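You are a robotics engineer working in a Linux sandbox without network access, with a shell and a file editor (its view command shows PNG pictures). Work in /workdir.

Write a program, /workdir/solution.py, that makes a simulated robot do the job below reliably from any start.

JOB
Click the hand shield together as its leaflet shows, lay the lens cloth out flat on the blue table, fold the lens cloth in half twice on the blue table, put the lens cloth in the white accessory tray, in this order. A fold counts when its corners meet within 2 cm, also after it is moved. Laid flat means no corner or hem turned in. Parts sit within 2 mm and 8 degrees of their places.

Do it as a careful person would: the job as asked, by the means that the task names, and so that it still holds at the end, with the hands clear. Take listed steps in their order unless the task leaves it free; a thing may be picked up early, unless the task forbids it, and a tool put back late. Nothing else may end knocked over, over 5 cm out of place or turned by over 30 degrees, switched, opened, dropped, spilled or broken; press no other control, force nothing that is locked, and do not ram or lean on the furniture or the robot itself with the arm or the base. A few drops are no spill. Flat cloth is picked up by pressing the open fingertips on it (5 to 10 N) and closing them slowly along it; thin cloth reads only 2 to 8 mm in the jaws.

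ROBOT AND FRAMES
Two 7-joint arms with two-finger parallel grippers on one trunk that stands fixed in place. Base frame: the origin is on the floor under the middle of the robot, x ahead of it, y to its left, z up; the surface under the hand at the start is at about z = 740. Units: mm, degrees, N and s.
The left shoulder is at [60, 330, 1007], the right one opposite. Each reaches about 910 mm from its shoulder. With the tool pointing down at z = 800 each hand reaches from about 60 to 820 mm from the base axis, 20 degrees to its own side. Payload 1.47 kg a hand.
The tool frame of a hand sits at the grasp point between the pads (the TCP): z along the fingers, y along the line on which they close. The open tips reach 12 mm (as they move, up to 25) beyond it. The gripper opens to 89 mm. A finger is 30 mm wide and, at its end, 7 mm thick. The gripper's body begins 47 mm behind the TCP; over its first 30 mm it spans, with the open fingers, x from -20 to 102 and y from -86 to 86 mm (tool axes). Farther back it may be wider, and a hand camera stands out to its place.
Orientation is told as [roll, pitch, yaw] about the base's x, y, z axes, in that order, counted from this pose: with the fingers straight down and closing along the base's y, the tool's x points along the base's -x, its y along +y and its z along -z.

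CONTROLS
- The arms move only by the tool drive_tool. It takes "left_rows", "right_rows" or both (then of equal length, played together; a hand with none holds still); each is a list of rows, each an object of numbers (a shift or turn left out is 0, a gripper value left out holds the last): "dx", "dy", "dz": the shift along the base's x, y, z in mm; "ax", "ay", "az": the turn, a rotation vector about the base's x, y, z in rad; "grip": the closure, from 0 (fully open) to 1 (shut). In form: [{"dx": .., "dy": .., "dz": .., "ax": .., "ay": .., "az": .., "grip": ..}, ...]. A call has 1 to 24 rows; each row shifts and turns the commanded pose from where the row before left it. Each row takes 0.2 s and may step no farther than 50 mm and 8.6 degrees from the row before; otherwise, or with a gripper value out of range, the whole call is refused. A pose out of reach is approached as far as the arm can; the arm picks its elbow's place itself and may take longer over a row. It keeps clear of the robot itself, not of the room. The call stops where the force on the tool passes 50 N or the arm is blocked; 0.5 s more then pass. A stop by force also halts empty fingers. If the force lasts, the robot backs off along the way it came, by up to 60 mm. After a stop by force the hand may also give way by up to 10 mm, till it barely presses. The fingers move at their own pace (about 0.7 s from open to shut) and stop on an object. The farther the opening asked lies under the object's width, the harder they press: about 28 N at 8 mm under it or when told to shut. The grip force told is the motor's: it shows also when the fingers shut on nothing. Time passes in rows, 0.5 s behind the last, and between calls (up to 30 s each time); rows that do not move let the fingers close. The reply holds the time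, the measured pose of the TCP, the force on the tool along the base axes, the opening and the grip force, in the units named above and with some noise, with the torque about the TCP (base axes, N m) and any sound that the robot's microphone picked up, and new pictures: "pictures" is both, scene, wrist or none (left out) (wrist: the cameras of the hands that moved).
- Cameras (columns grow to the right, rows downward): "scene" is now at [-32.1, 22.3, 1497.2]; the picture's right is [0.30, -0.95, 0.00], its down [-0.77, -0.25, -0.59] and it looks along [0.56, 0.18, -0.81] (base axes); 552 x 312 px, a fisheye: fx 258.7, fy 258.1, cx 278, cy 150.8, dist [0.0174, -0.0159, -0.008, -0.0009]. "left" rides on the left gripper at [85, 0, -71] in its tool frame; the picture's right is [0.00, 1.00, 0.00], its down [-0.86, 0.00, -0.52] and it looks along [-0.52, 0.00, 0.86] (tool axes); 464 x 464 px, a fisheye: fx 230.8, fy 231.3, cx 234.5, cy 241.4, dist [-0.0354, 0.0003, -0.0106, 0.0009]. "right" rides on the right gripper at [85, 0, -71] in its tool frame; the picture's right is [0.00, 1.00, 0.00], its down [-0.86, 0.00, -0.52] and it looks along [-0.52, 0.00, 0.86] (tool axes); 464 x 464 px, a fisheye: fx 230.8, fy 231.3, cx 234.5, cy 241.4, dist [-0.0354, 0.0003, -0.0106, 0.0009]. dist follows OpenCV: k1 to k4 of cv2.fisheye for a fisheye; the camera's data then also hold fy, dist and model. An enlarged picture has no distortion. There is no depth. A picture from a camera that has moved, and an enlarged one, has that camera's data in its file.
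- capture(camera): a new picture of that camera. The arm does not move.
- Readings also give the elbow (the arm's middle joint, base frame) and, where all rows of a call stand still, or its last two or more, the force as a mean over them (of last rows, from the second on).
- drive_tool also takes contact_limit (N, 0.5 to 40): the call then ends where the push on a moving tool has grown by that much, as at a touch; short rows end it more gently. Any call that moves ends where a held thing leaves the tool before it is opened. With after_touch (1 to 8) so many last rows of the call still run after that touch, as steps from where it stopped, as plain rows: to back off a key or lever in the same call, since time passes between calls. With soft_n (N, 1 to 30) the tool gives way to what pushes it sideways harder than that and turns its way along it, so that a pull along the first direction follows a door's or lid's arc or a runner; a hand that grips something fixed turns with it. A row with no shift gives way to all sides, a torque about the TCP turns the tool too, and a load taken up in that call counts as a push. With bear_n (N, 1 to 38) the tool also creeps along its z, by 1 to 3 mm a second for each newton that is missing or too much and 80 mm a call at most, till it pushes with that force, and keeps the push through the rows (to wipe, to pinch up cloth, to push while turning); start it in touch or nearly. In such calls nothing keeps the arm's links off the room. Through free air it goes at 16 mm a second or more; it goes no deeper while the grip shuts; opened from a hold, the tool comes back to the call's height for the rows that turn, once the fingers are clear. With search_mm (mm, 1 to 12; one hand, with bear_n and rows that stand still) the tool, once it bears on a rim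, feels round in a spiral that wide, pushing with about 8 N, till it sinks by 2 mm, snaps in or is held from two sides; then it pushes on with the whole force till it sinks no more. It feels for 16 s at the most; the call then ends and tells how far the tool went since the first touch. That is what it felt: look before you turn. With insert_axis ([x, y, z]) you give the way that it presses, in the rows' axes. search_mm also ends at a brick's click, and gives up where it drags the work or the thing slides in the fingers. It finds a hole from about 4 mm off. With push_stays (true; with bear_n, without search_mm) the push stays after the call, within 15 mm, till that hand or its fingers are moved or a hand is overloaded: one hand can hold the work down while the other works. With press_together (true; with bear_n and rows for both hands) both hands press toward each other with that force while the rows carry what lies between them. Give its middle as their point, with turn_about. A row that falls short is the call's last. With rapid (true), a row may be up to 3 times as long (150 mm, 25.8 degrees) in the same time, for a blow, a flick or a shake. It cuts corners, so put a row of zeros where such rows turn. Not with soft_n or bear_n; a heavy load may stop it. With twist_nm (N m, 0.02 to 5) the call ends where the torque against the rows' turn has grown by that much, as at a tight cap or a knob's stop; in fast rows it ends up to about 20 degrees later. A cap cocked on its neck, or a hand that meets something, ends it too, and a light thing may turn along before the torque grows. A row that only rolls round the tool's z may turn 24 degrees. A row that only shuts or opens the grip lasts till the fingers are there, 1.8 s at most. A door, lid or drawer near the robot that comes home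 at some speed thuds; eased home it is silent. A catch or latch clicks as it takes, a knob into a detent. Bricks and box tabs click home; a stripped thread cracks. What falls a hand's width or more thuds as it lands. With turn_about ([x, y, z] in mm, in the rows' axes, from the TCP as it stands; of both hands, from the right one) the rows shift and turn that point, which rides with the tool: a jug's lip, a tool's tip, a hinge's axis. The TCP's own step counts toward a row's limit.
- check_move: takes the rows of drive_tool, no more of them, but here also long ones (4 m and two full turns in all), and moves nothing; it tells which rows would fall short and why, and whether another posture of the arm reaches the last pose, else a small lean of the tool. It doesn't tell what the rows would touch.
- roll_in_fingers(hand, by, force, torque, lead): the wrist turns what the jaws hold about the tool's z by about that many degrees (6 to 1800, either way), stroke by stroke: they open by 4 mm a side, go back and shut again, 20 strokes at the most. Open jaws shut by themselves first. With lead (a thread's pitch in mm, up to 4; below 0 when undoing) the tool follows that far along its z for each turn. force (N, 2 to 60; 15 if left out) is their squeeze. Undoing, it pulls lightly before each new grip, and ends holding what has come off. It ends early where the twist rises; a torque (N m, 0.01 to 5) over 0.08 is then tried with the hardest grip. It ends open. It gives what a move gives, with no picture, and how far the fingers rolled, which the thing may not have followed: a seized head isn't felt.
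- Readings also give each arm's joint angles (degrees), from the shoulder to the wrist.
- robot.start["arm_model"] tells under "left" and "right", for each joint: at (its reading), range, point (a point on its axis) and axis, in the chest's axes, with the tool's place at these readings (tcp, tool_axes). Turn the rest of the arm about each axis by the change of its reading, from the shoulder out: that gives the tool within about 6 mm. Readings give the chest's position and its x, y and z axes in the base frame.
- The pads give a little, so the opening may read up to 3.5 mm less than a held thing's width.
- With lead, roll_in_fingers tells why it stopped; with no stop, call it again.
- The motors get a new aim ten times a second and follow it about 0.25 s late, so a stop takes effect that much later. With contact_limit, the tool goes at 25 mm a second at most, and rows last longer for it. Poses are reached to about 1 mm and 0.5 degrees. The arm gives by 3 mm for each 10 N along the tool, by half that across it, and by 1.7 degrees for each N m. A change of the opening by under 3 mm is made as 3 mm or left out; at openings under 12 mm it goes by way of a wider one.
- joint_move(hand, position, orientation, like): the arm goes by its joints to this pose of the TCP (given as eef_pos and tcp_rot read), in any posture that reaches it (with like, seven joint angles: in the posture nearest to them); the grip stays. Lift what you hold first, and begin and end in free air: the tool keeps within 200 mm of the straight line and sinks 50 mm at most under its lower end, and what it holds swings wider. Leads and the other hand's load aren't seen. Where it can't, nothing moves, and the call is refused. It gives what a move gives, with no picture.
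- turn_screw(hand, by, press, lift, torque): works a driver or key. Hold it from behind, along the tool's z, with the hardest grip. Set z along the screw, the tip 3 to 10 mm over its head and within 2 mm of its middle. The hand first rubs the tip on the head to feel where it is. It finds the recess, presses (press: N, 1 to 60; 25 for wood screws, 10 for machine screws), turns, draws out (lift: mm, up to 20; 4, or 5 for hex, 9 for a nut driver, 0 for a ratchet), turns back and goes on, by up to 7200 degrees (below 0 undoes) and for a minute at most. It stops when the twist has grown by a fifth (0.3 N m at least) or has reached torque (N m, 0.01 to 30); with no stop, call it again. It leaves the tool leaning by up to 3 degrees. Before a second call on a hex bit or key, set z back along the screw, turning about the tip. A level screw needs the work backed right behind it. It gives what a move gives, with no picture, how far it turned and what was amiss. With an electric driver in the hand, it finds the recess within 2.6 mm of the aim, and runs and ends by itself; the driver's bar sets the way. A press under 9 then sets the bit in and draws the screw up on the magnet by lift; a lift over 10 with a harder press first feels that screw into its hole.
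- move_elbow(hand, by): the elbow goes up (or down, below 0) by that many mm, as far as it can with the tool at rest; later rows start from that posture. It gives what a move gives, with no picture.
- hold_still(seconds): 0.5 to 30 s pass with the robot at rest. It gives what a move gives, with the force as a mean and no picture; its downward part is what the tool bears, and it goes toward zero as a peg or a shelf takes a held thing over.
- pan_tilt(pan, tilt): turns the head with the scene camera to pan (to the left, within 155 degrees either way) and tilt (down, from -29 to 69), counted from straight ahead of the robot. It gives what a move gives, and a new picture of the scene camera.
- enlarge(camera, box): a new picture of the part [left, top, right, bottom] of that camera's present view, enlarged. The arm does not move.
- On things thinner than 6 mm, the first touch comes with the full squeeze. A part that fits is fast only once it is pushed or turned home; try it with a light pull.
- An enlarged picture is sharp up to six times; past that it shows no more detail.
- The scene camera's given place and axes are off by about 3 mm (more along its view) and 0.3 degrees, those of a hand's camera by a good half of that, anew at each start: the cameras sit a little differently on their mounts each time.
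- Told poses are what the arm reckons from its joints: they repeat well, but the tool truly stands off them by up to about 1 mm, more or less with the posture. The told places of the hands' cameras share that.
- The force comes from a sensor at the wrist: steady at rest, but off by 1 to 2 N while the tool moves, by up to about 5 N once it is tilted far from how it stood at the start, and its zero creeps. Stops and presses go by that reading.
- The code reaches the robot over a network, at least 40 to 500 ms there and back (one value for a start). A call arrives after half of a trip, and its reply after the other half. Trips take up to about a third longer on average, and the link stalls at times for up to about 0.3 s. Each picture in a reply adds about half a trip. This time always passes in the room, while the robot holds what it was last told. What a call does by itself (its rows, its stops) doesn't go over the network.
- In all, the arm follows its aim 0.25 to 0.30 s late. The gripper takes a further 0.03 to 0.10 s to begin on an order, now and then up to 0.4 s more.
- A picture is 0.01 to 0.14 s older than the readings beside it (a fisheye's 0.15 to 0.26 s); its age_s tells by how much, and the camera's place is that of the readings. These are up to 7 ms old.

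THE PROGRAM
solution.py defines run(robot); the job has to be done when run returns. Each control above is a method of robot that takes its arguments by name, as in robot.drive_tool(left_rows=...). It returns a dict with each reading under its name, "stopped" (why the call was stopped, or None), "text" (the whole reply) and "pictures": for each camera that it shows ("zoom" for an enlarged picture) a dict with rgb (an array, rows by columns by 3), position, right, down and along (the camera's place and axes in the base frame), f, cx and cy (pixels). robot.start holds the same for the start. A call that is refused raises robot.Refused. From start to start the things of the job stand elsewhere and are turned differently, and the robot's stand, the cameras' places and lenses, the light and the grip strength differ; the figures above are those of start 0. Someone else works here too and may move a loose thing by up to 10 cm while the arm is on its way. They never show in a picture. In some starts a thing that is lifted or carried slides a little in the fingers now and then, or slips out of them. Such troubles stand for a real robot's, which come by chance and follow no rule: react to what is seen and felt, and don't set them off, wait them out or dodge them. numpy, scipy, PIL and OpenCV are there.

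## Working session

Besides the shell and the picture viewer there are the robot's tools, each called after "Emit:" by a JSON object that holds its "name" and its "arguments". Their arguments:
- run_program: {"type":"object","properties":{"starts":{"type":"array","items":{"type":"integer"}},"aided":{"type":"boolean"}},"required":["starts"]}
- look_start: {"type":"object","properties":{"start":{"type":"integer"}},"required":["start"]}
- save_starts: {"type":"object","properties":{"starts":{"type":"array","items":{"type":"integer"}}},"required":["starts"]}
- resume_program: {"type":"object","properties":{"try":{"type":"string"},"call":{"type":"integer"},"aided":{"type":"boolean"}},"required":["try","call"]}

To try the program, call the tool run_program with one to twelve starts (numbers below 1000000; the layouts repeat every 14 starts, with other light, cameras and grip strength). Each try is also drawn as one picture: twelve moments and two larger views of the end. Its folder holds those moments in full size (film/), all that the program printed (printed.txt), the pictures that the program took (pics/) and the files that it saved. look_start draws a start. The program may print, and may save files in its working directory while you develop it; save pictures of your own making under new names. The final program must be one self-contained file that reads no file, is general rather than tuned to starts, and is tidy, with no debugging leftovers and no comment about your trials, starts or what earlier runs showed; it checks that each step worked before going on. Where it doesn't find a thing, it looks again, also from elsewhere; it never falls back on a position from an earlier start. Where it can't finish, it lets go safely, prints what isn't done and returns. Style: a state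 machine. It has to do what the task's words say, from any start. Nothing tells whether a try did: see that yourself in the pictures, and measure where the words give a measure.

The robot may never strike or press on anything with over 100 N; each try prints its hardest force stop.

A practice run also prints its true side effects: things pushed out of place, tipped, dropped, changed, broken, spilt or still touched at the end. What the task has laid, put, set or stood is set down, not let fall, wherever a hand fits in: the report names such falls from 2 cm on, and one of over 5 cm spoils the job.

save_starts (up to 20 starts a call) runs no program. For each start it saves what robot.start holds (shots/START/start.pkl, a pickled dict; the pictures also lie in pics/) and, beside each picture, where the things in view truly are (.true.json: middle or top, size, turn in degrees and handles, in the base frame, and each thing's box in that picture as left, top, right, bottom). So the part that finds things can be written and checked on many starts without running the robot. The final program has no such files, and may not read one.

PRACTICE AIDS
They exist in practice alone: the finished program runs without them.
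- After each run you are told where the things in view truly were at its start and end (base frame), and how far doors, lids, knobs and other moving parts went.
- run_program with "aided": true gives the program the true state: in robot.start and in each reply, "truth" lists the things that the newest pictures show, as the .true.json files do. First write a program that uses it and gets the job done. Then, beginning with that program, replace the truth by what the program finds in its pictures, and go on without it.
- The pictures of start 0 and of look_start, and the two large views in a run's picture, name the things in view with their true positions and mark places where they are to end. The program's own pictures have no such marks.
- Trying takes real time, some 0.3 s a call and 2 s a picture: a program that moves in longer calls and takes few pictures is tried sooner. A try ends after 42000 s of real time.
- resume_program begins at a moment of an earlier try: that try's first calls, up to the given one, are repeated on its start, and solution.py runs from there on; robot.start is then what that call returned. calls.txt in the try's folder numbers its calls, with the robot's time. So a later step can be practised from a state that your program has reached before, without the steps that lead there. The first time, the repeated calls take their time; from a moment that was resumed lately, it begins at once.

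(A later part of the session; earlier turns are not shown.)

```bash
cd /workdir; cat dev/asm.py
```

```text
# ---------------------------------------------------------------- the hand shield

FLIP = np.diag([1.0, -1.0, -1.0])
BOARD = TABLE + 10
SHELL_FLOOR = BOARD + 3
CLEARANCE = BOARD + 48
HOVER = 5.0


class Part:
    """A part of the shield: the height at which it waits, how it lies in the fingers and where it goes."""

    def __init__(self, model, mount, rest, seat, depth, ahead=0.0, play=(1.9, 3.0), snaps=False):
        self.model, self.mount, self.rest, self.play, self.snaps = model, mount, rest, play, snaps
        self.width = model.size[1] - 0.3
        self.seat = Pose([-ahead, 0, seat])
        self.hold = Pose([-ahead, 0, depth], FLIP)
        self.rim = mount.size[2] + 0.2 - seat


PARTS = (Part(CLEAR, HOLDER, BOARD + 8, 5.5, 20.5),
         Part(FILTER, HOLDER, BOARD + 8, 8.5, 20.5),
         Part(CLEAR, HOLDER, BOARD + 8, 11.5, 20.5),
         Part(RETAINER, HOLDER, BOARD, 15, 27.8, play=(2.8, 4.0), snaps=True),
         Part(GRIP, SOCKET, BOARD, 0, 47, ahead=35, play=(8.0, 8.0), snaps=True))


def raised(pose, by):
    return Pose(pose.origin + by * UP, pose.axes)


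def is_green(pic, pose):
    r, g, b = np.median(colours(pic, square(pose.origin, 12, pose.origin[2])), axis=1)
    return g > 1.25 * max(r, b)


def handy(arm, hands, bias=0.0):
    """Of several poses of the tool, the one for which the wrist turns least."""
    return min(hands, key=lambda hand: abs(wrap(hand.yaw - bearing(hand.origin - arm.model.shoulder) - bias)))


class Shield:
    """Finding the shield's parts and putting them in."""

    def __init__(self, rig):
        self.rig, self.todo = rig, list(PARTS)
        self.middle = self.spot_shell()
        self.arm, self.helper = (rig.left, rig.right) if self.middle[1] > 110 else (rig.right, rig.left)
        self.mounts, self.overview, self.emptied, self.surveys = {}, None, [], 0
        self.found = self.held = None
        self.homes, self.tare, self.seated = {}, 0.0, False

    @property
    def part(self):
        return self.todo[0]

    @property
    def place(self):
        """Where the present part belongs."""
        return self.mounts[self.part.mount] @ self.part.seat

    @property
    def rest(self):
        """The height at which the present part waits, as this arm reckons heights."""
        return self.part.rest + self.mounts[HOLDER].origin[2] - SHELL_FLOOR

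    @property
    def outline(self):
        """The corners of the shell."""
        return self.mounts[SOCKET](SHELL.blocks[0] + [54, 0, 0])

    @property
    def holding(self):
        return self.held is not None and self.arm.holds(self.part.width)

    def spot_shell(self):
        """The middle of the red shell, as the head sees it."""
        for pan in (None, 15, -15, 40):
            if pan is not None:
                for arm in self.rig.arms:
                    arm.park()
                self.rig.robot.pan_tilt(pan=pan, tilt=54)
            plan = Plan(self.rig.capture("scene"), (600, 100), (300, 550), BOARD + 15, 4.0)
            shell = biggest(ndimage.binary_opening(red(plan.rgb) & plan.seen, iterations=2))
            if shell.sum() * plan.step ** 2 > 38000:
                return np.array([plan.x[shell].mean(), plan.y[shell].mean()])
        raise Trouble("the shield's shell is not in sight")

    def survey(self):
        """Look over the board from high up, each time from another place, and find the holder and the socket."""
        offset = ((-50, -85), (-90, -20), (-60, -170), (-130, -90))[self.surveys % 4]
        self.surveys += 1
        axes = tool(180, 8, 0)
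        self.arm.travel(at(self.middle + offset, TABLE + 370) - axes @ CAMERA_IN_TOOL, axes, 70)
        self.overview, self.emptied = self.arm.look(), []
        plan = Plan(self.overview, self.middle, 280, SHELL_FLOOR + SHELL.size[2], 2.0)
        shell = biggest(ndimage.binary_opening(red(plan.rgb), iterations=2))
        if shell.sum() * plan.step ** 2 < 25000:
            self.middle = self.spot_shell()
            raise Trouble("the shield's shell is not where it was")
        corners = oblong(plan, shell)
        self.middle = corners.mean(0)
        yaw = bearing(max(np.diff(corners[:3], axis=0), key=length))
        floor = self.mounts[HOLDER].origin[2] if self.mounts else SHELL_FLOOR
        options = []
        for ahead in (yaw, yaw + 180):
            pose, _ = SHELL.fit(self.overview, level(self.middle, floor, ahead), reaches=(12, 6, 4, 3), front=245)
            options.append({HOLDER: pose.nudged([46, 0, 0, 0, 0, -90 * self.arm.side]), SOCKET: pose.nudged([-54, 0, 0, 0, 0, 0])})
        self.mounts = max(options, key=lambda mounts: sum(model.fit(self.overview, pose, (0, 1), (6, 4, 3))[1]
                                                          for model, pose in mounts.items()))

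    def look_down(self, target, yaw):
        """A picture from 160 mm straight over a point, with the camera toward a bearing."""
        axes = tool(yaw + 180)
        self.arm.travel(target + 160 * UP - axes @ CAMERA_IN_TOOL, axes)
        return self.arm.look()

    def move_mounts(self, model, pose):
        change = pose @ self.mounts[model].inverse()
        self.mounts = {key: change @ mount for key, mount in self.mounts.items()}

    def measure(self, model):
        """Measure the holder or the socket from above, if enough of its rim shows: the picture and that share."""
        guess = self.mounts[model]
        pic = self.look_down(guess(model.size * UP), guess.yaw)
        pose, rim = model.fit(pic, guess, (0, 1) if model is SOCKET else (0, 1, 5) if self.part.snaps else (0, 1, 2, 5))
        if rim > 0.8 and abs(pose.origin[2] - SHELL_FLOOR) < 6:
            self.move_mounts(model, pose)
        return pic, rim

    def candidates(self):
        """Where the overview may show the present part. The first glass may lie on the holder, and then comes first."""
        part, model = self.part, self.part.model
        plan = Plan(self.overview, self.middle + [-40, -70], 340, self.rest + model.size[2], 2.0)
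        allowed = plan.x > self.middle[0] - 330
        for place in self.emptied:
            allowed &= np.hypot(plan.x - place[0], plan.y - place[1]) > 25
        ranked = []
        for guess in model.guesses(plan, allowed, 4):
            pose, share = model.locate(self.overview, guess)
            mistaken = part in PARTS[:3] and is_green(self.overview, pose) != (model is FILTER)
            if share > 0.6 and (not mistaken or length(pose.origin - self.place.origin) < 45):
                middle = on_plane(self.overview, project(self.overview, pose(model.size * UP / 2)), self.rest + model.size[2] / 2)
                distance = length(middle - self.place.origin) * {PARTS[0]: 1, PARTS[2]: -1}.get(part, 0)
                ranked.append((distance / 1500 - share, Pose(pose.origin + middle - pose(model.size * UP / 2), pose.axes)))
        return [pose for _, pose in sorted(ranked, key=lambda item: item[0])]

    def find(self):
        """Look at the candidates from nearby, and measure the one that is the part."""
        part, model = self.part, self.part.model
        if part.mount is SOCKET:
            self.measure(SOCKET)
        for pose in self.candidates():
            centre = pose(model.size * UP / 2)
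            hand = self.grasp(level(centre, self.rest, pose.yaw) if model is not GRIP else pose)
            if max(arm.model.ease(hand) for arm in self.rig.arms) < 0:
                continue
            guesses = [level(centre, self.rest, pose.yaw)]
            if model is not GRIP and length(centre - self.place.origin) < 70:
                rim = self.place.origin[2] + part.rim
                guesses.append(level(on_plane(self.overview, project(self.overview, centre), rim + model.size[2] / 2), rim, pose.yaw))
            pic = self.look_down(centre + ([-60, 0, 10] if model is GRIP else 0), hand.yaw)
            self.found, share = model.locate(pic, *guesses)
            if share > 0.65 and self.is_part(pic, self.found):
                return
        raise Trouble(f"the {model.name} is not in sight")

    def is_part(self, pic, pose):
        """Tell by colour what the outline leaves open: a clear glass has a blue border, and the grip is grey all over."""
        model = self.part.model
        if model is GRIP:
            shade = np.median(colours(pic, pose([[x, 0, 30] for x in range(-45, 46, 10)])), axis=1)
            return shade.max() < min(1.25 * shade.min() + 4, 150)
        if model is CLEAR:
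            edges = model.edges(pic, pose)
            r, g, b = colours(pic, pose(edges[:, 0] - 1.5 * edges[:, 2]))
            return np.percentile((b - np.maximum(r, 0.8 * g)) / (b + 20), 35) > 0.05
        return model is not FILTER or is_green(pic, pose)

    def grasp(self, pose):
        """The tool's pose for taking the part where it lies."""
        turns = (0,) if self.part.model is GRIP and pose.tilt < 45 else (0, 180)
        hands = [pose.nudged([0, 0, 0, 0, 0, yaw]) @ self.part.hold.inverse() for yaw in turns]
        return handy(self.arm, hands, -35 * self.arm.side)

    def take(self, arm, hand, width):
        """Go down over a thing with the tool at this pose and shut the fingers on it."""
        along = hand.axes[:, 2]
        over = hand.origin - 45 * along
        arm.travel(at(over, max(over[2], CLEARANCE + 25)), hand.axes, width + 21)
        self.tare = arm.force[2]
        if arm.feel(hand.origin):
            if length(arm.position - hand.origin) > 9:
                raise Trouble("the fingers came down on something")
            arm.move(arm.aim - 3.5 * along)
        elif not self.part.snaps:
            arm.drive(STILL)
            arm.home_in(hand)
        arm.drive(STILL[:1] + arm.rows(opening=width - (12 if self.part.snaps else 5)))
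        if not arm.holds(width):
            raise Trouble(f"the {self.part.model.name} is not in the fingers")

    def pick(self):
        """Take the part; tells whether it is already over its seat."""
        hand = self.grasp(self.found)
        self.homes.setdefault(self.arm, hand)
        self.seated = False
        self.take(self.arm, hand, self.part.width)
        self.held = self.part.hold
        self.emptied.append(self.found.origin)
        return self.part.snaps and length(self.found.origin - self.place.origin) < 4

    def carry(self, arm, hand):
        """Lift what is held over the shell's walls and bring it above a pose of the tool."""
        height = CLEARANCE + max(self.part.hold.origin[2], 23)
        ways = self.mounts[SOCKET].inverse()([arm.aim, hand.origin])
        if self.part.model is GRIP and ways[:, 0].max() < 10 and np.abs(ways[:, 1]).max() < 60:
            height -= 22  # it passes through the shell's open end
        arm.move(at(arm.aim, max(height, arm.aim[2])), speed=160)
        arm.travel(at(hand.origin, height), hand.axes)

    def put_back(self, arm):
        """Set down what an arm holds where that came from."""
        hand = self.homes[arm]
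        self.carry(arm, hand)
        arm.move(hand.origin + 20 * UP)
        arm.feel(hand.origin - 14 * UP, 2.5)
        self.let_go(arm)

    def let_go(self, arm):
        self.held = None
        arm.drive(arm.rows(opening=arm.opening + 12) + arm.rows(arm.aim - 65 * arm.aim_axes[:, 2]))

    def stand_up(self):
        """The helper lifts the fallen grip by one end and hands it over, to be set down on its foot."""
        arm, helper, lying = self.arm, self.helper, self.found
        side_up = np.sign(lying.axes[2, 1])
        ends = [Pose([x, 13 * side_up, 21], frame(np.array([0, -side_up, 0]), UP * np.sign(x) * side_up)) for x in (-26, 35)]
        lying = Pose(lying([0, 0, 21]), turn(UP, lying.yaw) @ turn([1, 0, 0], 90 * side_up)).nudged([0, 0, -21, 0, 0, 0])
        hand = handy(helper, [lying @ end for end in ends])
        giving = lying.inverse() @ hand
        taking = Pose([-35, 0, 47], FLIP if giving.origin[0] < 0 else DOWN).inverse()
        meetings = [level([430, 40 * arm.side], TABLE + 200, yaw + 90 * (1 + arm.side * side_up))
                    .nudged([0, 0, 0, 45 * side_up, 0, 0]) for yaw in (-25, 25)]
        meeting = max(meetings, key=lambda grip: min(helper.model.ease(grip @ giving), arm.model.ease(grip @ taking)))
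        front = self.mounts[SOCKET].nudged([-116, 0, BOARD - SHELL_FLOOR, 0, 0, 0])
        self.homes = {helper: hand, arm: handy(arm, [front.nudged([0, 0, 0, 0, 0, yaw]) @ taking for yaw in (90, -90)])}
        arm.park()
        self.take(helper, hand, GRIP.size[2] + 2.5)
        helper.move(helper.aim + 90 * UP)
        giving = meeting @ giving
        helper.travel(giving.origin, giving.axes)
        self.take(arm, meeting @ taking, self.part.width)
        helper.drive(helper.rows(opening=72) + helper.rows(helper.aim - 90 * giving.axes[:, 2]))
        helper.park()
        self.put_back(arm)

    def size_up(self):
        """Bring the part over the shell's floor and see how it lies in the fingers; tells whether that will do."""
        arm, part = self.arm, self.part
        self.carry(arm, Pose(self.mounts[SOCKET]([-part.seat.origin[0], 0, 0]), (self.place @ part.hold.inverse()).axes))
        guess = arm.pose @ part.hold
        pic = arm.look(guess(block((15 if part.model is GRIP else -65, 68), (-36, 36), (-5, 15))))
        if part.model is GRIP:
            pose, share = GRIP.fit(pic, guess, (0, 1, 2), (10, 6, 3, 1.5, 1), front=8)
        else:
            pose, share = part.model.fit(pic, guess, (0, 1, 2, 4), (8, 4, 2, 1.5, 1))
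        if share < 0.35:
            return False
        self.held = arm.pose.inverse() @ pose
        slide = part.hold.inverse() @ self.held
        return abs(slide.origin[0]) < part.play[0] and abs(slide.origin[2]) < part.play[1] and slide.tilt < 3

    def line_up(self):
        """Hold the part just over the rim and compare its front end with the mount's in one picture."""
        arm, part = self.arm, self.part
        hover = raised(self.place @ self.held.inverse(), part.rim + HOVER)
        arm.drive(arm.rows(at(hover.origin, arm.aim[2]), hover.axes) + STILL[:1] + arm.rows(hover.origin + 10 * UP))
        if arm.feel(hover.origin):
            raise Trouble(f"the {part.model.name} touched before the rim")
        arm.drive(STILL)
        mount, size = self.mounts[part.mount], part.mount.size
        pic = arm.look(mount(block((size[0] / 2 - 30, size[0] / 2 + 12), (-size[1] / 2 - 9, size[1] / 2 + 9), (0, size[2]))))
        mount, share = part.mount.fit(pic, mount, (0, 1), (4, 2, 1, 0.7), front=10)
        if share < 0.5:
            raise Trouble(f"the {part.mount.name} is not where it was")
        self.move_mounts(part.mount, mount)
        pose, share = part.model.fit(pic, arm.pose @ self.held, (0,), (1.6, 1, 0.7), front=1)
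        if share > 0.5:
            self.held = arm.pose.inverse() @ pose
        if not part.snaps:  # the fingers have as little play in the holder's gaps as the glass has: share it
            self.held = self.held.nudged([-(part.hold.inverse() @ self.held).origin[0] / 2, 0, 0, 0, 0, 0])

    def enter(self):
        """Dip the near side or corner below the rim, slide it against the wall, which centres the light shell, and level."""
        arm, part, place = self.arm, self.part, self.place
        inside = part.mount.size[:2] - 7
        low = np.sign((arm.model.shoulder - place.origin) @ place.axes)[:2] * [part.snaps, 1]
        corner = Pose(at(low * inside / 2, 0) - at(part.seat.origin, 0))
        slope = np.degrees(5 * low / inside)

        def rows(aside, tilt, speed, height=-3.5):
            moved = place.nudged([aside * low[0], aside * low[1], part.rim + height, 0, 0, 0])
            hand = moved @ corner.nudged([0, 0, 0, -tilt * slope[1], tilt * slope[0], 0]) @ corner.inverse() @ self.held.inverse()
            return arm.rows(hand.origin, hand.axes, speed=speed) + STILL[:1]

        free = arm.force, arm.torque
        arm.drive(rows(-1.5, 1, 20, HOVER) + rows(-1.5, 1, 20) + STILL[:1])
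        self.ease_in(*free)
        arm.drive(rows(1.5, 1, 8) + rows(1.2, 0, 6) + STILL[:1])
        self.ease_in(*free)

    def ease_in(self, free_force, free_torque):
        """While an end of the part or a finger bears on the rim, slide lightly away from there and push on."""
        arm, axes = self.arm, self.place.axes
        slides = [1.0, 1.0, 1.4, 1.4, 1.8, 1.8]
        while arm.force[2] - free_force[2] > 2 and self.part.model is not RETAINER:
            if not slides:
                raise Trouble(f"the {self.part.model.name} does not go in")
            force = arm.force - free_force
            torque = arm.torque - free_torque + np.cross(self.held.origin[2] * UP, force)
            slide, relief = slides.pop() * np.sign(torque @ axes[:, 1]), 0.6 * (force[2] - 1) * UP
            arm.drive(arm.rows(arm.aim + relief) + STILL[:1] + arm.rows(arm.aim + slide * axes[:, 0], speed=4) + STILL[:1]
                      + arm.rows(arm.aim - relief, speed=20) + STILL)
            self.held = self.held.nudged([-slide, 0, 0, 0, 0, 0])

    def seat(self):
        """Lower the part to its seat, and press it home if it is one that snaps in."""
        arm, part = self.arm, self.part
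        depth = (self.place @ self.held.inverse()).origin[2]
        for limit in (3.0, 9.0):
            arm.feel(arm.aim - (arm.position[2] - depth + 3) * UP, limit)
            if arm.position[2] < depth + 4.5:
                break
        else:
            raise Trouble(f"the {part.model.name} jams")
        self.seated = not part.snaps or self.press()
        if not self.seated:
            raise Trouble(f"the {part.model.name} does not snap in")
        self.let_go(arm)

    def press(self):
        """Push harder step by step until it snaps; failing that sound, try whether a light pull lifts the shell."""
        arm = self.arm
        start, top = arm.position, arm.position[2]
        push = 0.35 * unit(at(arm.model.shoulder - start, 0)) - UP  # the arm gives outward under load
        for force in (20, 29, 35, 40, 43):
            step = 0.62 * (force - arm.force[2]) * push + 0.15 * at(arm.force, 0)
            arm.drive(arm.rows(arm.aim + step, speed=30) + STILL)
            if self.rig.snapped or arm.position[2] < top - 5:
                break
        start = at(start, arm.position[2])
        arm.drive(arm.rows(start, speed=40) + STILL[:1])
        if self.rig.snapped:
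            return True
        arm.drive(arm.rows(start + 6 * UP, speed=20) + 2 * STILL)
        hangs = arm.force[2] < self.tare - 1.7
        arm.feel(start, 2.5)
        return hangs

    def bed_in(self):
        """Feel whether a glass that slipped over the holder lies on its seat, and rub it round lightly if the rim has caught it."""
        arm = self.arm
        for radius in (7, 8, 9, 0):
            hand = self.place @ Pose([0, 0, self.part.model.size[2] + 25], FLIP)
            arm.travel(hand.origin + 22 * UP, hand.axes, 20)
            arm.feel(hand.origin - 3 * UP, 2.5)
            caught = arm.position[2] > hand.origin[2] + 2.8
            if caught and radius:
                spiral = [arm.aim + at(radius * min(k / 36, (48 - k) / 12) * heading(40 * k), 0) for k in range(1, 49)]
                arm.drive([row for point in spiral for row in arm.rows(point, count=1)], bear_n=3)
            arm.move(arm.aim + 45 * UP)
            if not caught:
                return True
            self.measure(HOLDER)
        return False

    def sits(self):
        """Whether the present part is in its place: a glass leaves the rim free, the others have snapped in."""
        model = self.part.model
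        pic, rim = self.measure(HOLDER)
        if not self.part.snaps:
            return rim > 0.88 and self.is_part(pic, self.place) and (self.seated or self.bed_in())
        if not (self.seated or self.rig.snapped):
            return False
        if model is GRIP:
            pic = self.look_down(self.place([0, 55, 30]), self.place.yaw)
        pose, share = model.fit(pic, self.place, reaches=(7, 4, 1.8))
        error = self.place.inverse() @ pose
        if share < 0.35 or length(error.origin) > 8 or abs(error.yaw) > 5:
            return self.rig.snapped
        self.move_mounts(self.part.mount, pose @ self.part.seat.inverse())
        return True

    def check(self):
        """Tick the present part off if it sits."""
        done = self.sits()
        if done:
            self.todo.pop(0)
            self.homes, self.seated, self.rig.snapped = {}, False, False
        return done
```

```bash
cd /workdir/dev; wc -c core.py vis.py asm.py cloth0.py tray.py cloth.py top.py; cat mk.sh; cat core.py
```

```text
 15949 core.py
 11790 vis.py
 20479 asm.py
 15832 cloth0.py
  4197 tray.py
 23733 cloth.py
  8954 top.py
100934 total
#!/bin/bash
# mk.sh [dev files...] : whole program, then the dev hooks and drivers
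cd /workdir/dev; cat core.py vis.py asm.py cloth0.py tray.py cloth.py top.py "$@" > ../solution.py; python3 -m py_compile ../solution.py; date
import math
from collections import Counter
from contextlib import suppress
from enum import Enum

import cv2
import numpy as np
from scipy import interpolate, ndimage, optimize
from scipy.spatial.transform import Rotation

DOWN = np.diag([-1.0, 1.0, -1.0])
UP = np.array([0.0, 0.0, 1.0])
CAMERA_IN_TOOL = np.array([85.0, 0.0, -71.0])
STILL = [{}, {}]
TABLE = 740.0


class Trouble(Exception):
    """A step did not work."""


class Slip(Trouble):
    """What a hand held has left it."""


# ---------------------------------------------------------------- geometry

def unit(v):
    v = np.asarray(v, float)
    return v / max(np.linalg.norm(v), 1e-9)


def length(v):
    return float(np.linalg.norm(v))


def at(xy, z):
    return np.array([xy[0], xy[1], z], float)


def heading(degrees):
    return np.array([math.cos(math.radians(degrees)), math.sin(math.radians(degrees))])


def bearing(v):
    return math.degrees(math.atan2(v[1], v[0]))


def wrap(degrees, period=360.0):
    return (degrees + period / 2) % period - period / 2


def turn(axis, degrees):
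    return Rotation.from_rotvec(unit(axis) * math.radians(degrees)).as_matrix()


def rotvec(matrix):
    return Rotation.from_matrix(matrix).as_rotvec()


def tool(yaw, lean=0.0, toward=0.0):
    """Fingers down, turned by yaw, then leant so that they point toward a bearing."""
    return turn(at(heading(toward - 90), 0), lean) @ turn(UP, yaw) @ DOWN


def frame(along, closing):
    """The tool's axes from the way the fingers point and the line on which they close."""
    z = unit(along)
    y = unit(closing - z * np.dot(closing, z))
    return np.column_stack([np.cross(y, z), y, z])


def angles_of(axes):
    return [float(a) for a in Rotation.from_matrix(axes @ DOWN.T).as_euler("xyz", degrees=True)]


def grip_for(opening):
    return float(np.clip(1 - opening / 88.8, 0, 1))


class Pose:
    """Where a thing is: its origin and its axes."""

    def __init__(self, origin, axes=np.eye(3)):
        self.origin, self.axes = np.array(origin, float), axes

    @property
    def yaw(self):
        return bearing(self.axes[:, 0])

    @property
    def tilt(self):
        return math.degrees(math.acos(np.clip(self.axes[2, 2], -1, 1)))

    def __call__(self, points):
        return self.origin + np.asarray(points, float) @ self.axes.T

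    def __matmul__(self, other):
        return Pose(self(other.origin), self.axes @ other.axes)

    def inverse(self):
        return Pose(-self.origin @ self.axes, self.axes.T)

    def nudged(self, by):
        """Shifted (mm) and turned (degrees) along its own axes."""
        return self @ Pose(by[:3], Rotation.from_rotvec(by[3:], degrees=True).as_matrix())


def level(xy, z, yaw):
    return Pose(at(xy, z), turn(UP, yaw))


# ---------------------------------------------------------------- cameras

def project(pic, points):
    d = np.asarray(points, float) - pic["position"]
    x, y, z = d @ pic["right"], d @ pic["down"], d @ pic["along"]
    if pic.get("model") == "fisheye":
        r = np.maximum(np.hypot(x, y), 1e-9)
        t = np.arctan2(r, z)
        s = t * np.polyval(np.r_[pic["dist"][::-1], 1], t * t) / r
    else:
        s = 1 / np.maximum(z, 1e-6)
    return np.stack([pic["cx"] + pic["f"] * x * s, pic["cy"] + pic.get("fy", pic["f"]) * y * s], -1)


def rays(pic, pixels):
    pixels = np.asarray(pixels, float)
    x = (pixels[..., 0] - pic["cx"]) / pic["f"]
    y = (pixels[..., 1] - pic["cy"]) / pic.get("fy", pic["f"])
    z = np.ones_like(x)
    if pic.get("model") == "fisheye":
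        r = np.maximum(np.hypot(x, y), 1e-9)
        t = r.copy()
        for _ in range(8):
            t = r / np.polyval(np.r_[pic["dist"][::-1], 1], np.minimum(t, 1.5) ** 2)
        x, y, z = x * np.sin(t) / r, y * np.sin(t) / r, np.cos(t)
    d = x[..., None] * pic["right"] + y[..., None] * pic["down"] + z[..., None] * pic["along"]
    return d / np.linalg.norm(d, axis=-1, keepdims=True)


def on_plane(pic, pixels, z):
    d = rays(pic, pixels)
    return pic["position"] + d * ((z - pic["position"][2]) / d[..., 2])[..., None]


def mounted(pic, hand):
    """A hand camera's data with the tool at this pose."""
    return dict(pic, position=hand(CAMERA_IN_TOOL), right=hand.axes[:, 1],
                down=hand.axes @ [-0.856, 0, -0.517], along=hand.axes @ [-0.517, 0, 0.856])


def box_round(pic, points):
    """The part of the picture that holds these points."""
    pixels = project(pic, points)
    height, width = pic["rgb"].shape[:2]
    low = np.clip(pixels.min(0), 0, [width - 20, height - 20])
    high = np.clip(pixels.max(0), low + 20, [width, height])
    return [int(low[0]), int(low[1]), int(high[0]), int(high[1])]


def square(centre, half, z):
    return np.array([[centre[0] + a * half, centre[1] + b * half, z] for a in (-1, 0, 1) for b in (-1, 0, 1)])


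class Plan:
    """A picture redrawn on a level plane as seen from above: rows run along x, columns along y."""

    def __init__(self, pic, centre, half, z, step=1.0):
        self.pic, self.z, self.step = pic, z, step
        half = np.broadcast_to(half, 2)
        self.origin = np.asarray(centre[:2], float) - half
        i, j = np.mgrid[:int(2 * half[0] / step) + 1, :int(2 * half[1] / step) + 1]
        self.x, self.y = self.origin[0] + i * step, self.origin[1] + j * step
        pixels = project(pic, np.dstack([self.x, self.y, np.full(i.shape, z)])).astype(np.float32)
        height, width = pic["rgb"].shape[:2]
        self.seen = (pixels >= 0).all(2) & (pixels[..., 0] <= width - 1) & (pixels[..., 1] <= height - 1)
        self.rgb = cv2.remap(np.ascontiguousarray(pic["rgb"]), pixels[..., 0], pixels[..., 1], cv2.INTER_LINEAR)

    def place(self, cells):
        """Base x, y of (column, row) cells."""
        return self.origin + np.asarray(cells, float)[..., ::-1] * self.step

    def cell(self, xy):
        return ((np.asarray(xy, float)[..., :2] - self.origin) / self.step)[..., ::-1]


# ---------------------------------------------------------------- arms

class Kinematics:
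    """The arm's own model: where the tool is for given joints, and the reverse."""

    def __init__(self, model, chest, chest_axes):
        axes = np.array(chest_axes, float).T
        self.zero = np.radians(model["at"])
        self.limits = np.radians(model["range"])
        self.points = np.array(model["point"]) @ axes.T + chest
        self.axes = np.array([unit(axes @ a) for a in model["axis"]])
        self.tcp = axes @ model["tcp"] + chest
        self.tool = axes @ np.array(model["tool_axes"]).T
        self.shoulder = self.points[0]

    def forward(self, joints):
        spin, shift = np.eye(3), np.zeros(3)
        points, axes = [], []
        turns = Rotation.from_rotvec(self.axes * (joints - self.zero)[:, None]).as_matrix()
        for point, axis, step in zip(self.points, self.axes, turns):
            points.append(spin @ point + shift)
            axes.append(spin @ axis)
            shift = shift + spin @ (point - step @ point)
            spin = spin @ step
        return spin @ self.tcp + shift, spin @ self.tool, np.array(points), np.array(axes)

    def solve(self, position, axes, seed):
        """Joints near the seed that reach the pose, or None."""
        joints = np.array(seed, float)
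        for _ in range(60):
            p, r, points, joint_axes = self.forward(joints)
            error = np.r_[(position - p) / 300, rotvec(axes @ r.T)]
            if length(error) < 1e-3:
                return joints
            jacobian = np.vstack([np.cross(joint_axes, p - points).T / 300, joint_axes.T])
            step = jacobian.T @ np.linalg.solve(jacobian @ jacobian.T + 2e-3 * np.eye(6), error)
            joints = joints + step * min(1, 0.4 / max(np.abs(step).max(), 1e-9))
        return None

    def margin(self, joints):
        """Degrees left to the nearest joint limit or to the stretched elbow."""
        room = np.minimum(joints - self.limits[:, 0], self.limits[:, 1] - joints)
        return float(min(np.degrees(room).min(), np.degrees(joints[3]) - 22))

    def posture(self, position, axes):
        """Elbow-up joints for the pose, or None."""
        reach = position - self.shoulder
        first = math.radians(bearing(reach)) * self.axes[0][2]
        best = None
        for last in (-2.0, 0.0, 2.0):
            joints = self.solve(position, axes, [first, 0.3, 0, 1.7, 0, 1.2, last])
            if joints is not None:
                joints[6] = wrap(joints[6], 2 * math.pi)
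                cost = abs(joints[2]) + abs(joints[4])
                if self.margin(joints) > 0 and (best is None or cost < best[0]):
                    best = cost, joints
        return None if best is None else best[1]

    def ease(self, hand):
        """The margin of the joints with the tool at this pose."""
        joints = self.posture(hand.origin, hand.axes)
        return -1.0 if joints is None else self.margin(joints)


class Arm:
    """One arm with its camera. It keeps track of the commanded pose, from which drive_tool's rows count."""

    def __init__(self, rig, name):
        start = rig.robot.start
        self.rig, self.name, self.side = rig, name, 1 if name == "left" else -1
        self.model = Kinematics(start["arm_model"][name], np.array(start["chest position"]), start["chest axes"])
        self.lens, self.eye, self.gains = None, CAMERA_IN_TOOL, np.ones(3)
        self.sync()

    def reading(self, key):
        return self.rig.last[f"{self.name}_{key}"]

    @property
    def position(self):
        return np.array(self.reading("eef_pos"), float)

    @property
    def axes(self):
        return Rotation.from_euler("xyz", self.reading("tcp_rot"), degrees=True).as_matrix() @ DOWN

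    @property
    def pose(self):
        return Pose(self.position, self.axes)

    @property
    def joints(self):
        return np.radians(self.reading("joint angles"))

    @property
    def opening(self):
        return float(self.reading("grip_width"))

    @property
    def force(self):
        return np.array(self.reading("wrist_force"), float)

    @property
    def torque(self):
        return 1000 * np.array(self.reading("torque"), float)

    def holds(self, width):
        return abs(self.opening - width) < 4.5 and self.reading("grasp_force") > 6

    @property
    def loaded(self):
        return self.opening > 15 and self.reading("grasp_force") > 6

    def sync(self):
        self.aim, self.aim_axes = self.position, self.axes

    def rows(self, position=None, axes=None, opening=None, speed=240.0, count=None):
        """Rows for a straight move from the commanded pose, which is moved on to its end."""
        position = self.aim if position is None else np.asarray(position, float)
        axes = self.aim_axes if axes is None else axes
        shift, spin = position - self.aim, rotvec(axes @ self.aim_axes.T)
        count = count or max(1, math.ceil(length(shift) / (0.2 * speed)), math.ceil(length(spin) / 0.145))
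        row = dict(zip(("dx", "dy", "dz", "ax", "ay", "az"), map(float, np.r_[shift, spin] / count)))
        if opening is not None:
            row["grip"] = grip_for(opening)
        self.aim, self.aim_axes = position.copy(), axes
        return [dict(row) for _ in range(count)]

    def drive(self, rows, **options):
        return self.rig.drive({self: rows}, **options)

    def move(self, position=None, axes=None, opening=None, speed=240.0, **options):
        return self.drive(self.rows(position, axes, opening, speed), **options)

    def home_in(self, goal):
        """Correct the command until the readings show the goal, along the tool's x."""
        for _ in range(3):
            way = goal.axes[:, 0]
            miss = (goal.origin - self.position) @ way
            if abs(miss) < 0.6:
                return
            self.drive(self.rows(self.aim + 0.7 * miss * way) + STILL)

    def feel(self, position, limit=4.0):
        """Move slowly; tells whether the tool touched something on the way."""
        return bool(self.move(position, speed=25, contact_limit=limit)["stopped"])

    def travel(self, position, axes, opening=None):
        """Go through free air to a pose, by the joints where a straight move would wind up the wrist."""
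        position = np.asarray(position, float)
        goal = self.model.posture(position, axes)
        if goal is None:
            raise Trouble(f"the {self.name} hand does not reach {np.round(position)}")
        if np.abs(goal - self.joints)[[2, 4]].max() > 1.2 or not self.passable(position, axes):
            self.move(at(self.aim, max(self.aim[2], 910)))
            self.aim, self.aim_axes = at(position, max(position[2], 910)), axes
            self.rig.call([self], "joint_move", hand=self.name, position=self.aim.tolist(),
                          orientation=angles_of(axes), like=np.degrees(goal).tolist())
            self.sync()
        self.drive(self.rows(position, axes, opening) + STILL)

    def passable(self, position, axes):
        """Whether the joints keep off their limits on the straight way to a pose."""
        joints, spin = self.joints, rotvec(axes @ self.aim_axes.T)
        count = max(1, math.ceil(length(position - self.aim) / 120), math.ceil(length(spin) / 0.5))
        for s in np.arange(1, count + 1) / count:
            joints = self.model.solve(self.aim + s * (position - self.aim),
                                      Rotation.from_rotvec(s * spin).as_matrix() @ self.aim_axes, joints)
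            if joints is None or self.model.margin(joints) < 3:
                return False
        return True

    def park(self):
        self.travel([330, 480 * self.side, 1020], tool(180))

    def look(self, points=None):
        """A picture of the hand's camera, enlarged round the points if there are any."""
        if points is None:
            pic = self.rig.capture(self.name)
        else:
            pic = self.rig.enlarge(self.name, box_round(mounted(self.lens, self.pose), points))
        return dict(pic, position=self.pose(self.eye), rgb=np.minimum(pic["rgb"] * self.gains, 255).astype(np.uint8))


class Rig:
    """The robot with its two arms and its latest readings."""

    def __init__(self, robot):
        self.robot, self.last, self.snapped = robot, robot.start, False
        self.arms = self.left, self.right = Arm(self, "left"), Arm(self, "right")

    def note(self, reply):
        self.last = {**self.last, **reply}
        self.snapped |= "snap" in reply["text"]
        return reply

    def call(self, arms, control, **arguments):
        """Use a control that moves these arms."""
        try:
            return self.note(getattr(self.robot, control)(**arguments))
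        except self.robot.Refused as refusal:
            for arm in arms:
                arm.sync()
            raise Trouble(str(refusal)) from refusal

    def drive(self, plan, **options):
        """Play rows for one or both arms. Any stop but an expected touch is a Trouble."""
        count = max(len(rows) for rows in plan.values())
        plan = {arm: rows + [{}] * (count - len(rows)) for arm, rows in plan.items()}
        for first in range(0, count, 24):
            part = {f"{arm.name}_rows": rows[first:first + 24] for arm, rows in plan.items()}
            reply = self.call(plan, "drive_tool", **part, **options)
            if reply["stopped"]:
                break
        for arm in plan:
            if reply["stopped"] or "bear_n" in options or length(arm.aim - arm.position) > 12 + length(arm.force):
                arm.sync()
        if reply["stopped"] and not ("contact_limit" in options and "changed by" in reply["stopped"]):
            raise (Slip if "left the tool" in reply["stopped"] else Trouble)(reply["stopped"])
        return reply

    def capture(self, camera):
        return self.robot.capture(camera=camera)["pictures"][camera]

    def enlarge(self, camera, box):
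        return self.robot.enlarge(camera=camera, box=box)["pictures"]["zoom"]
```

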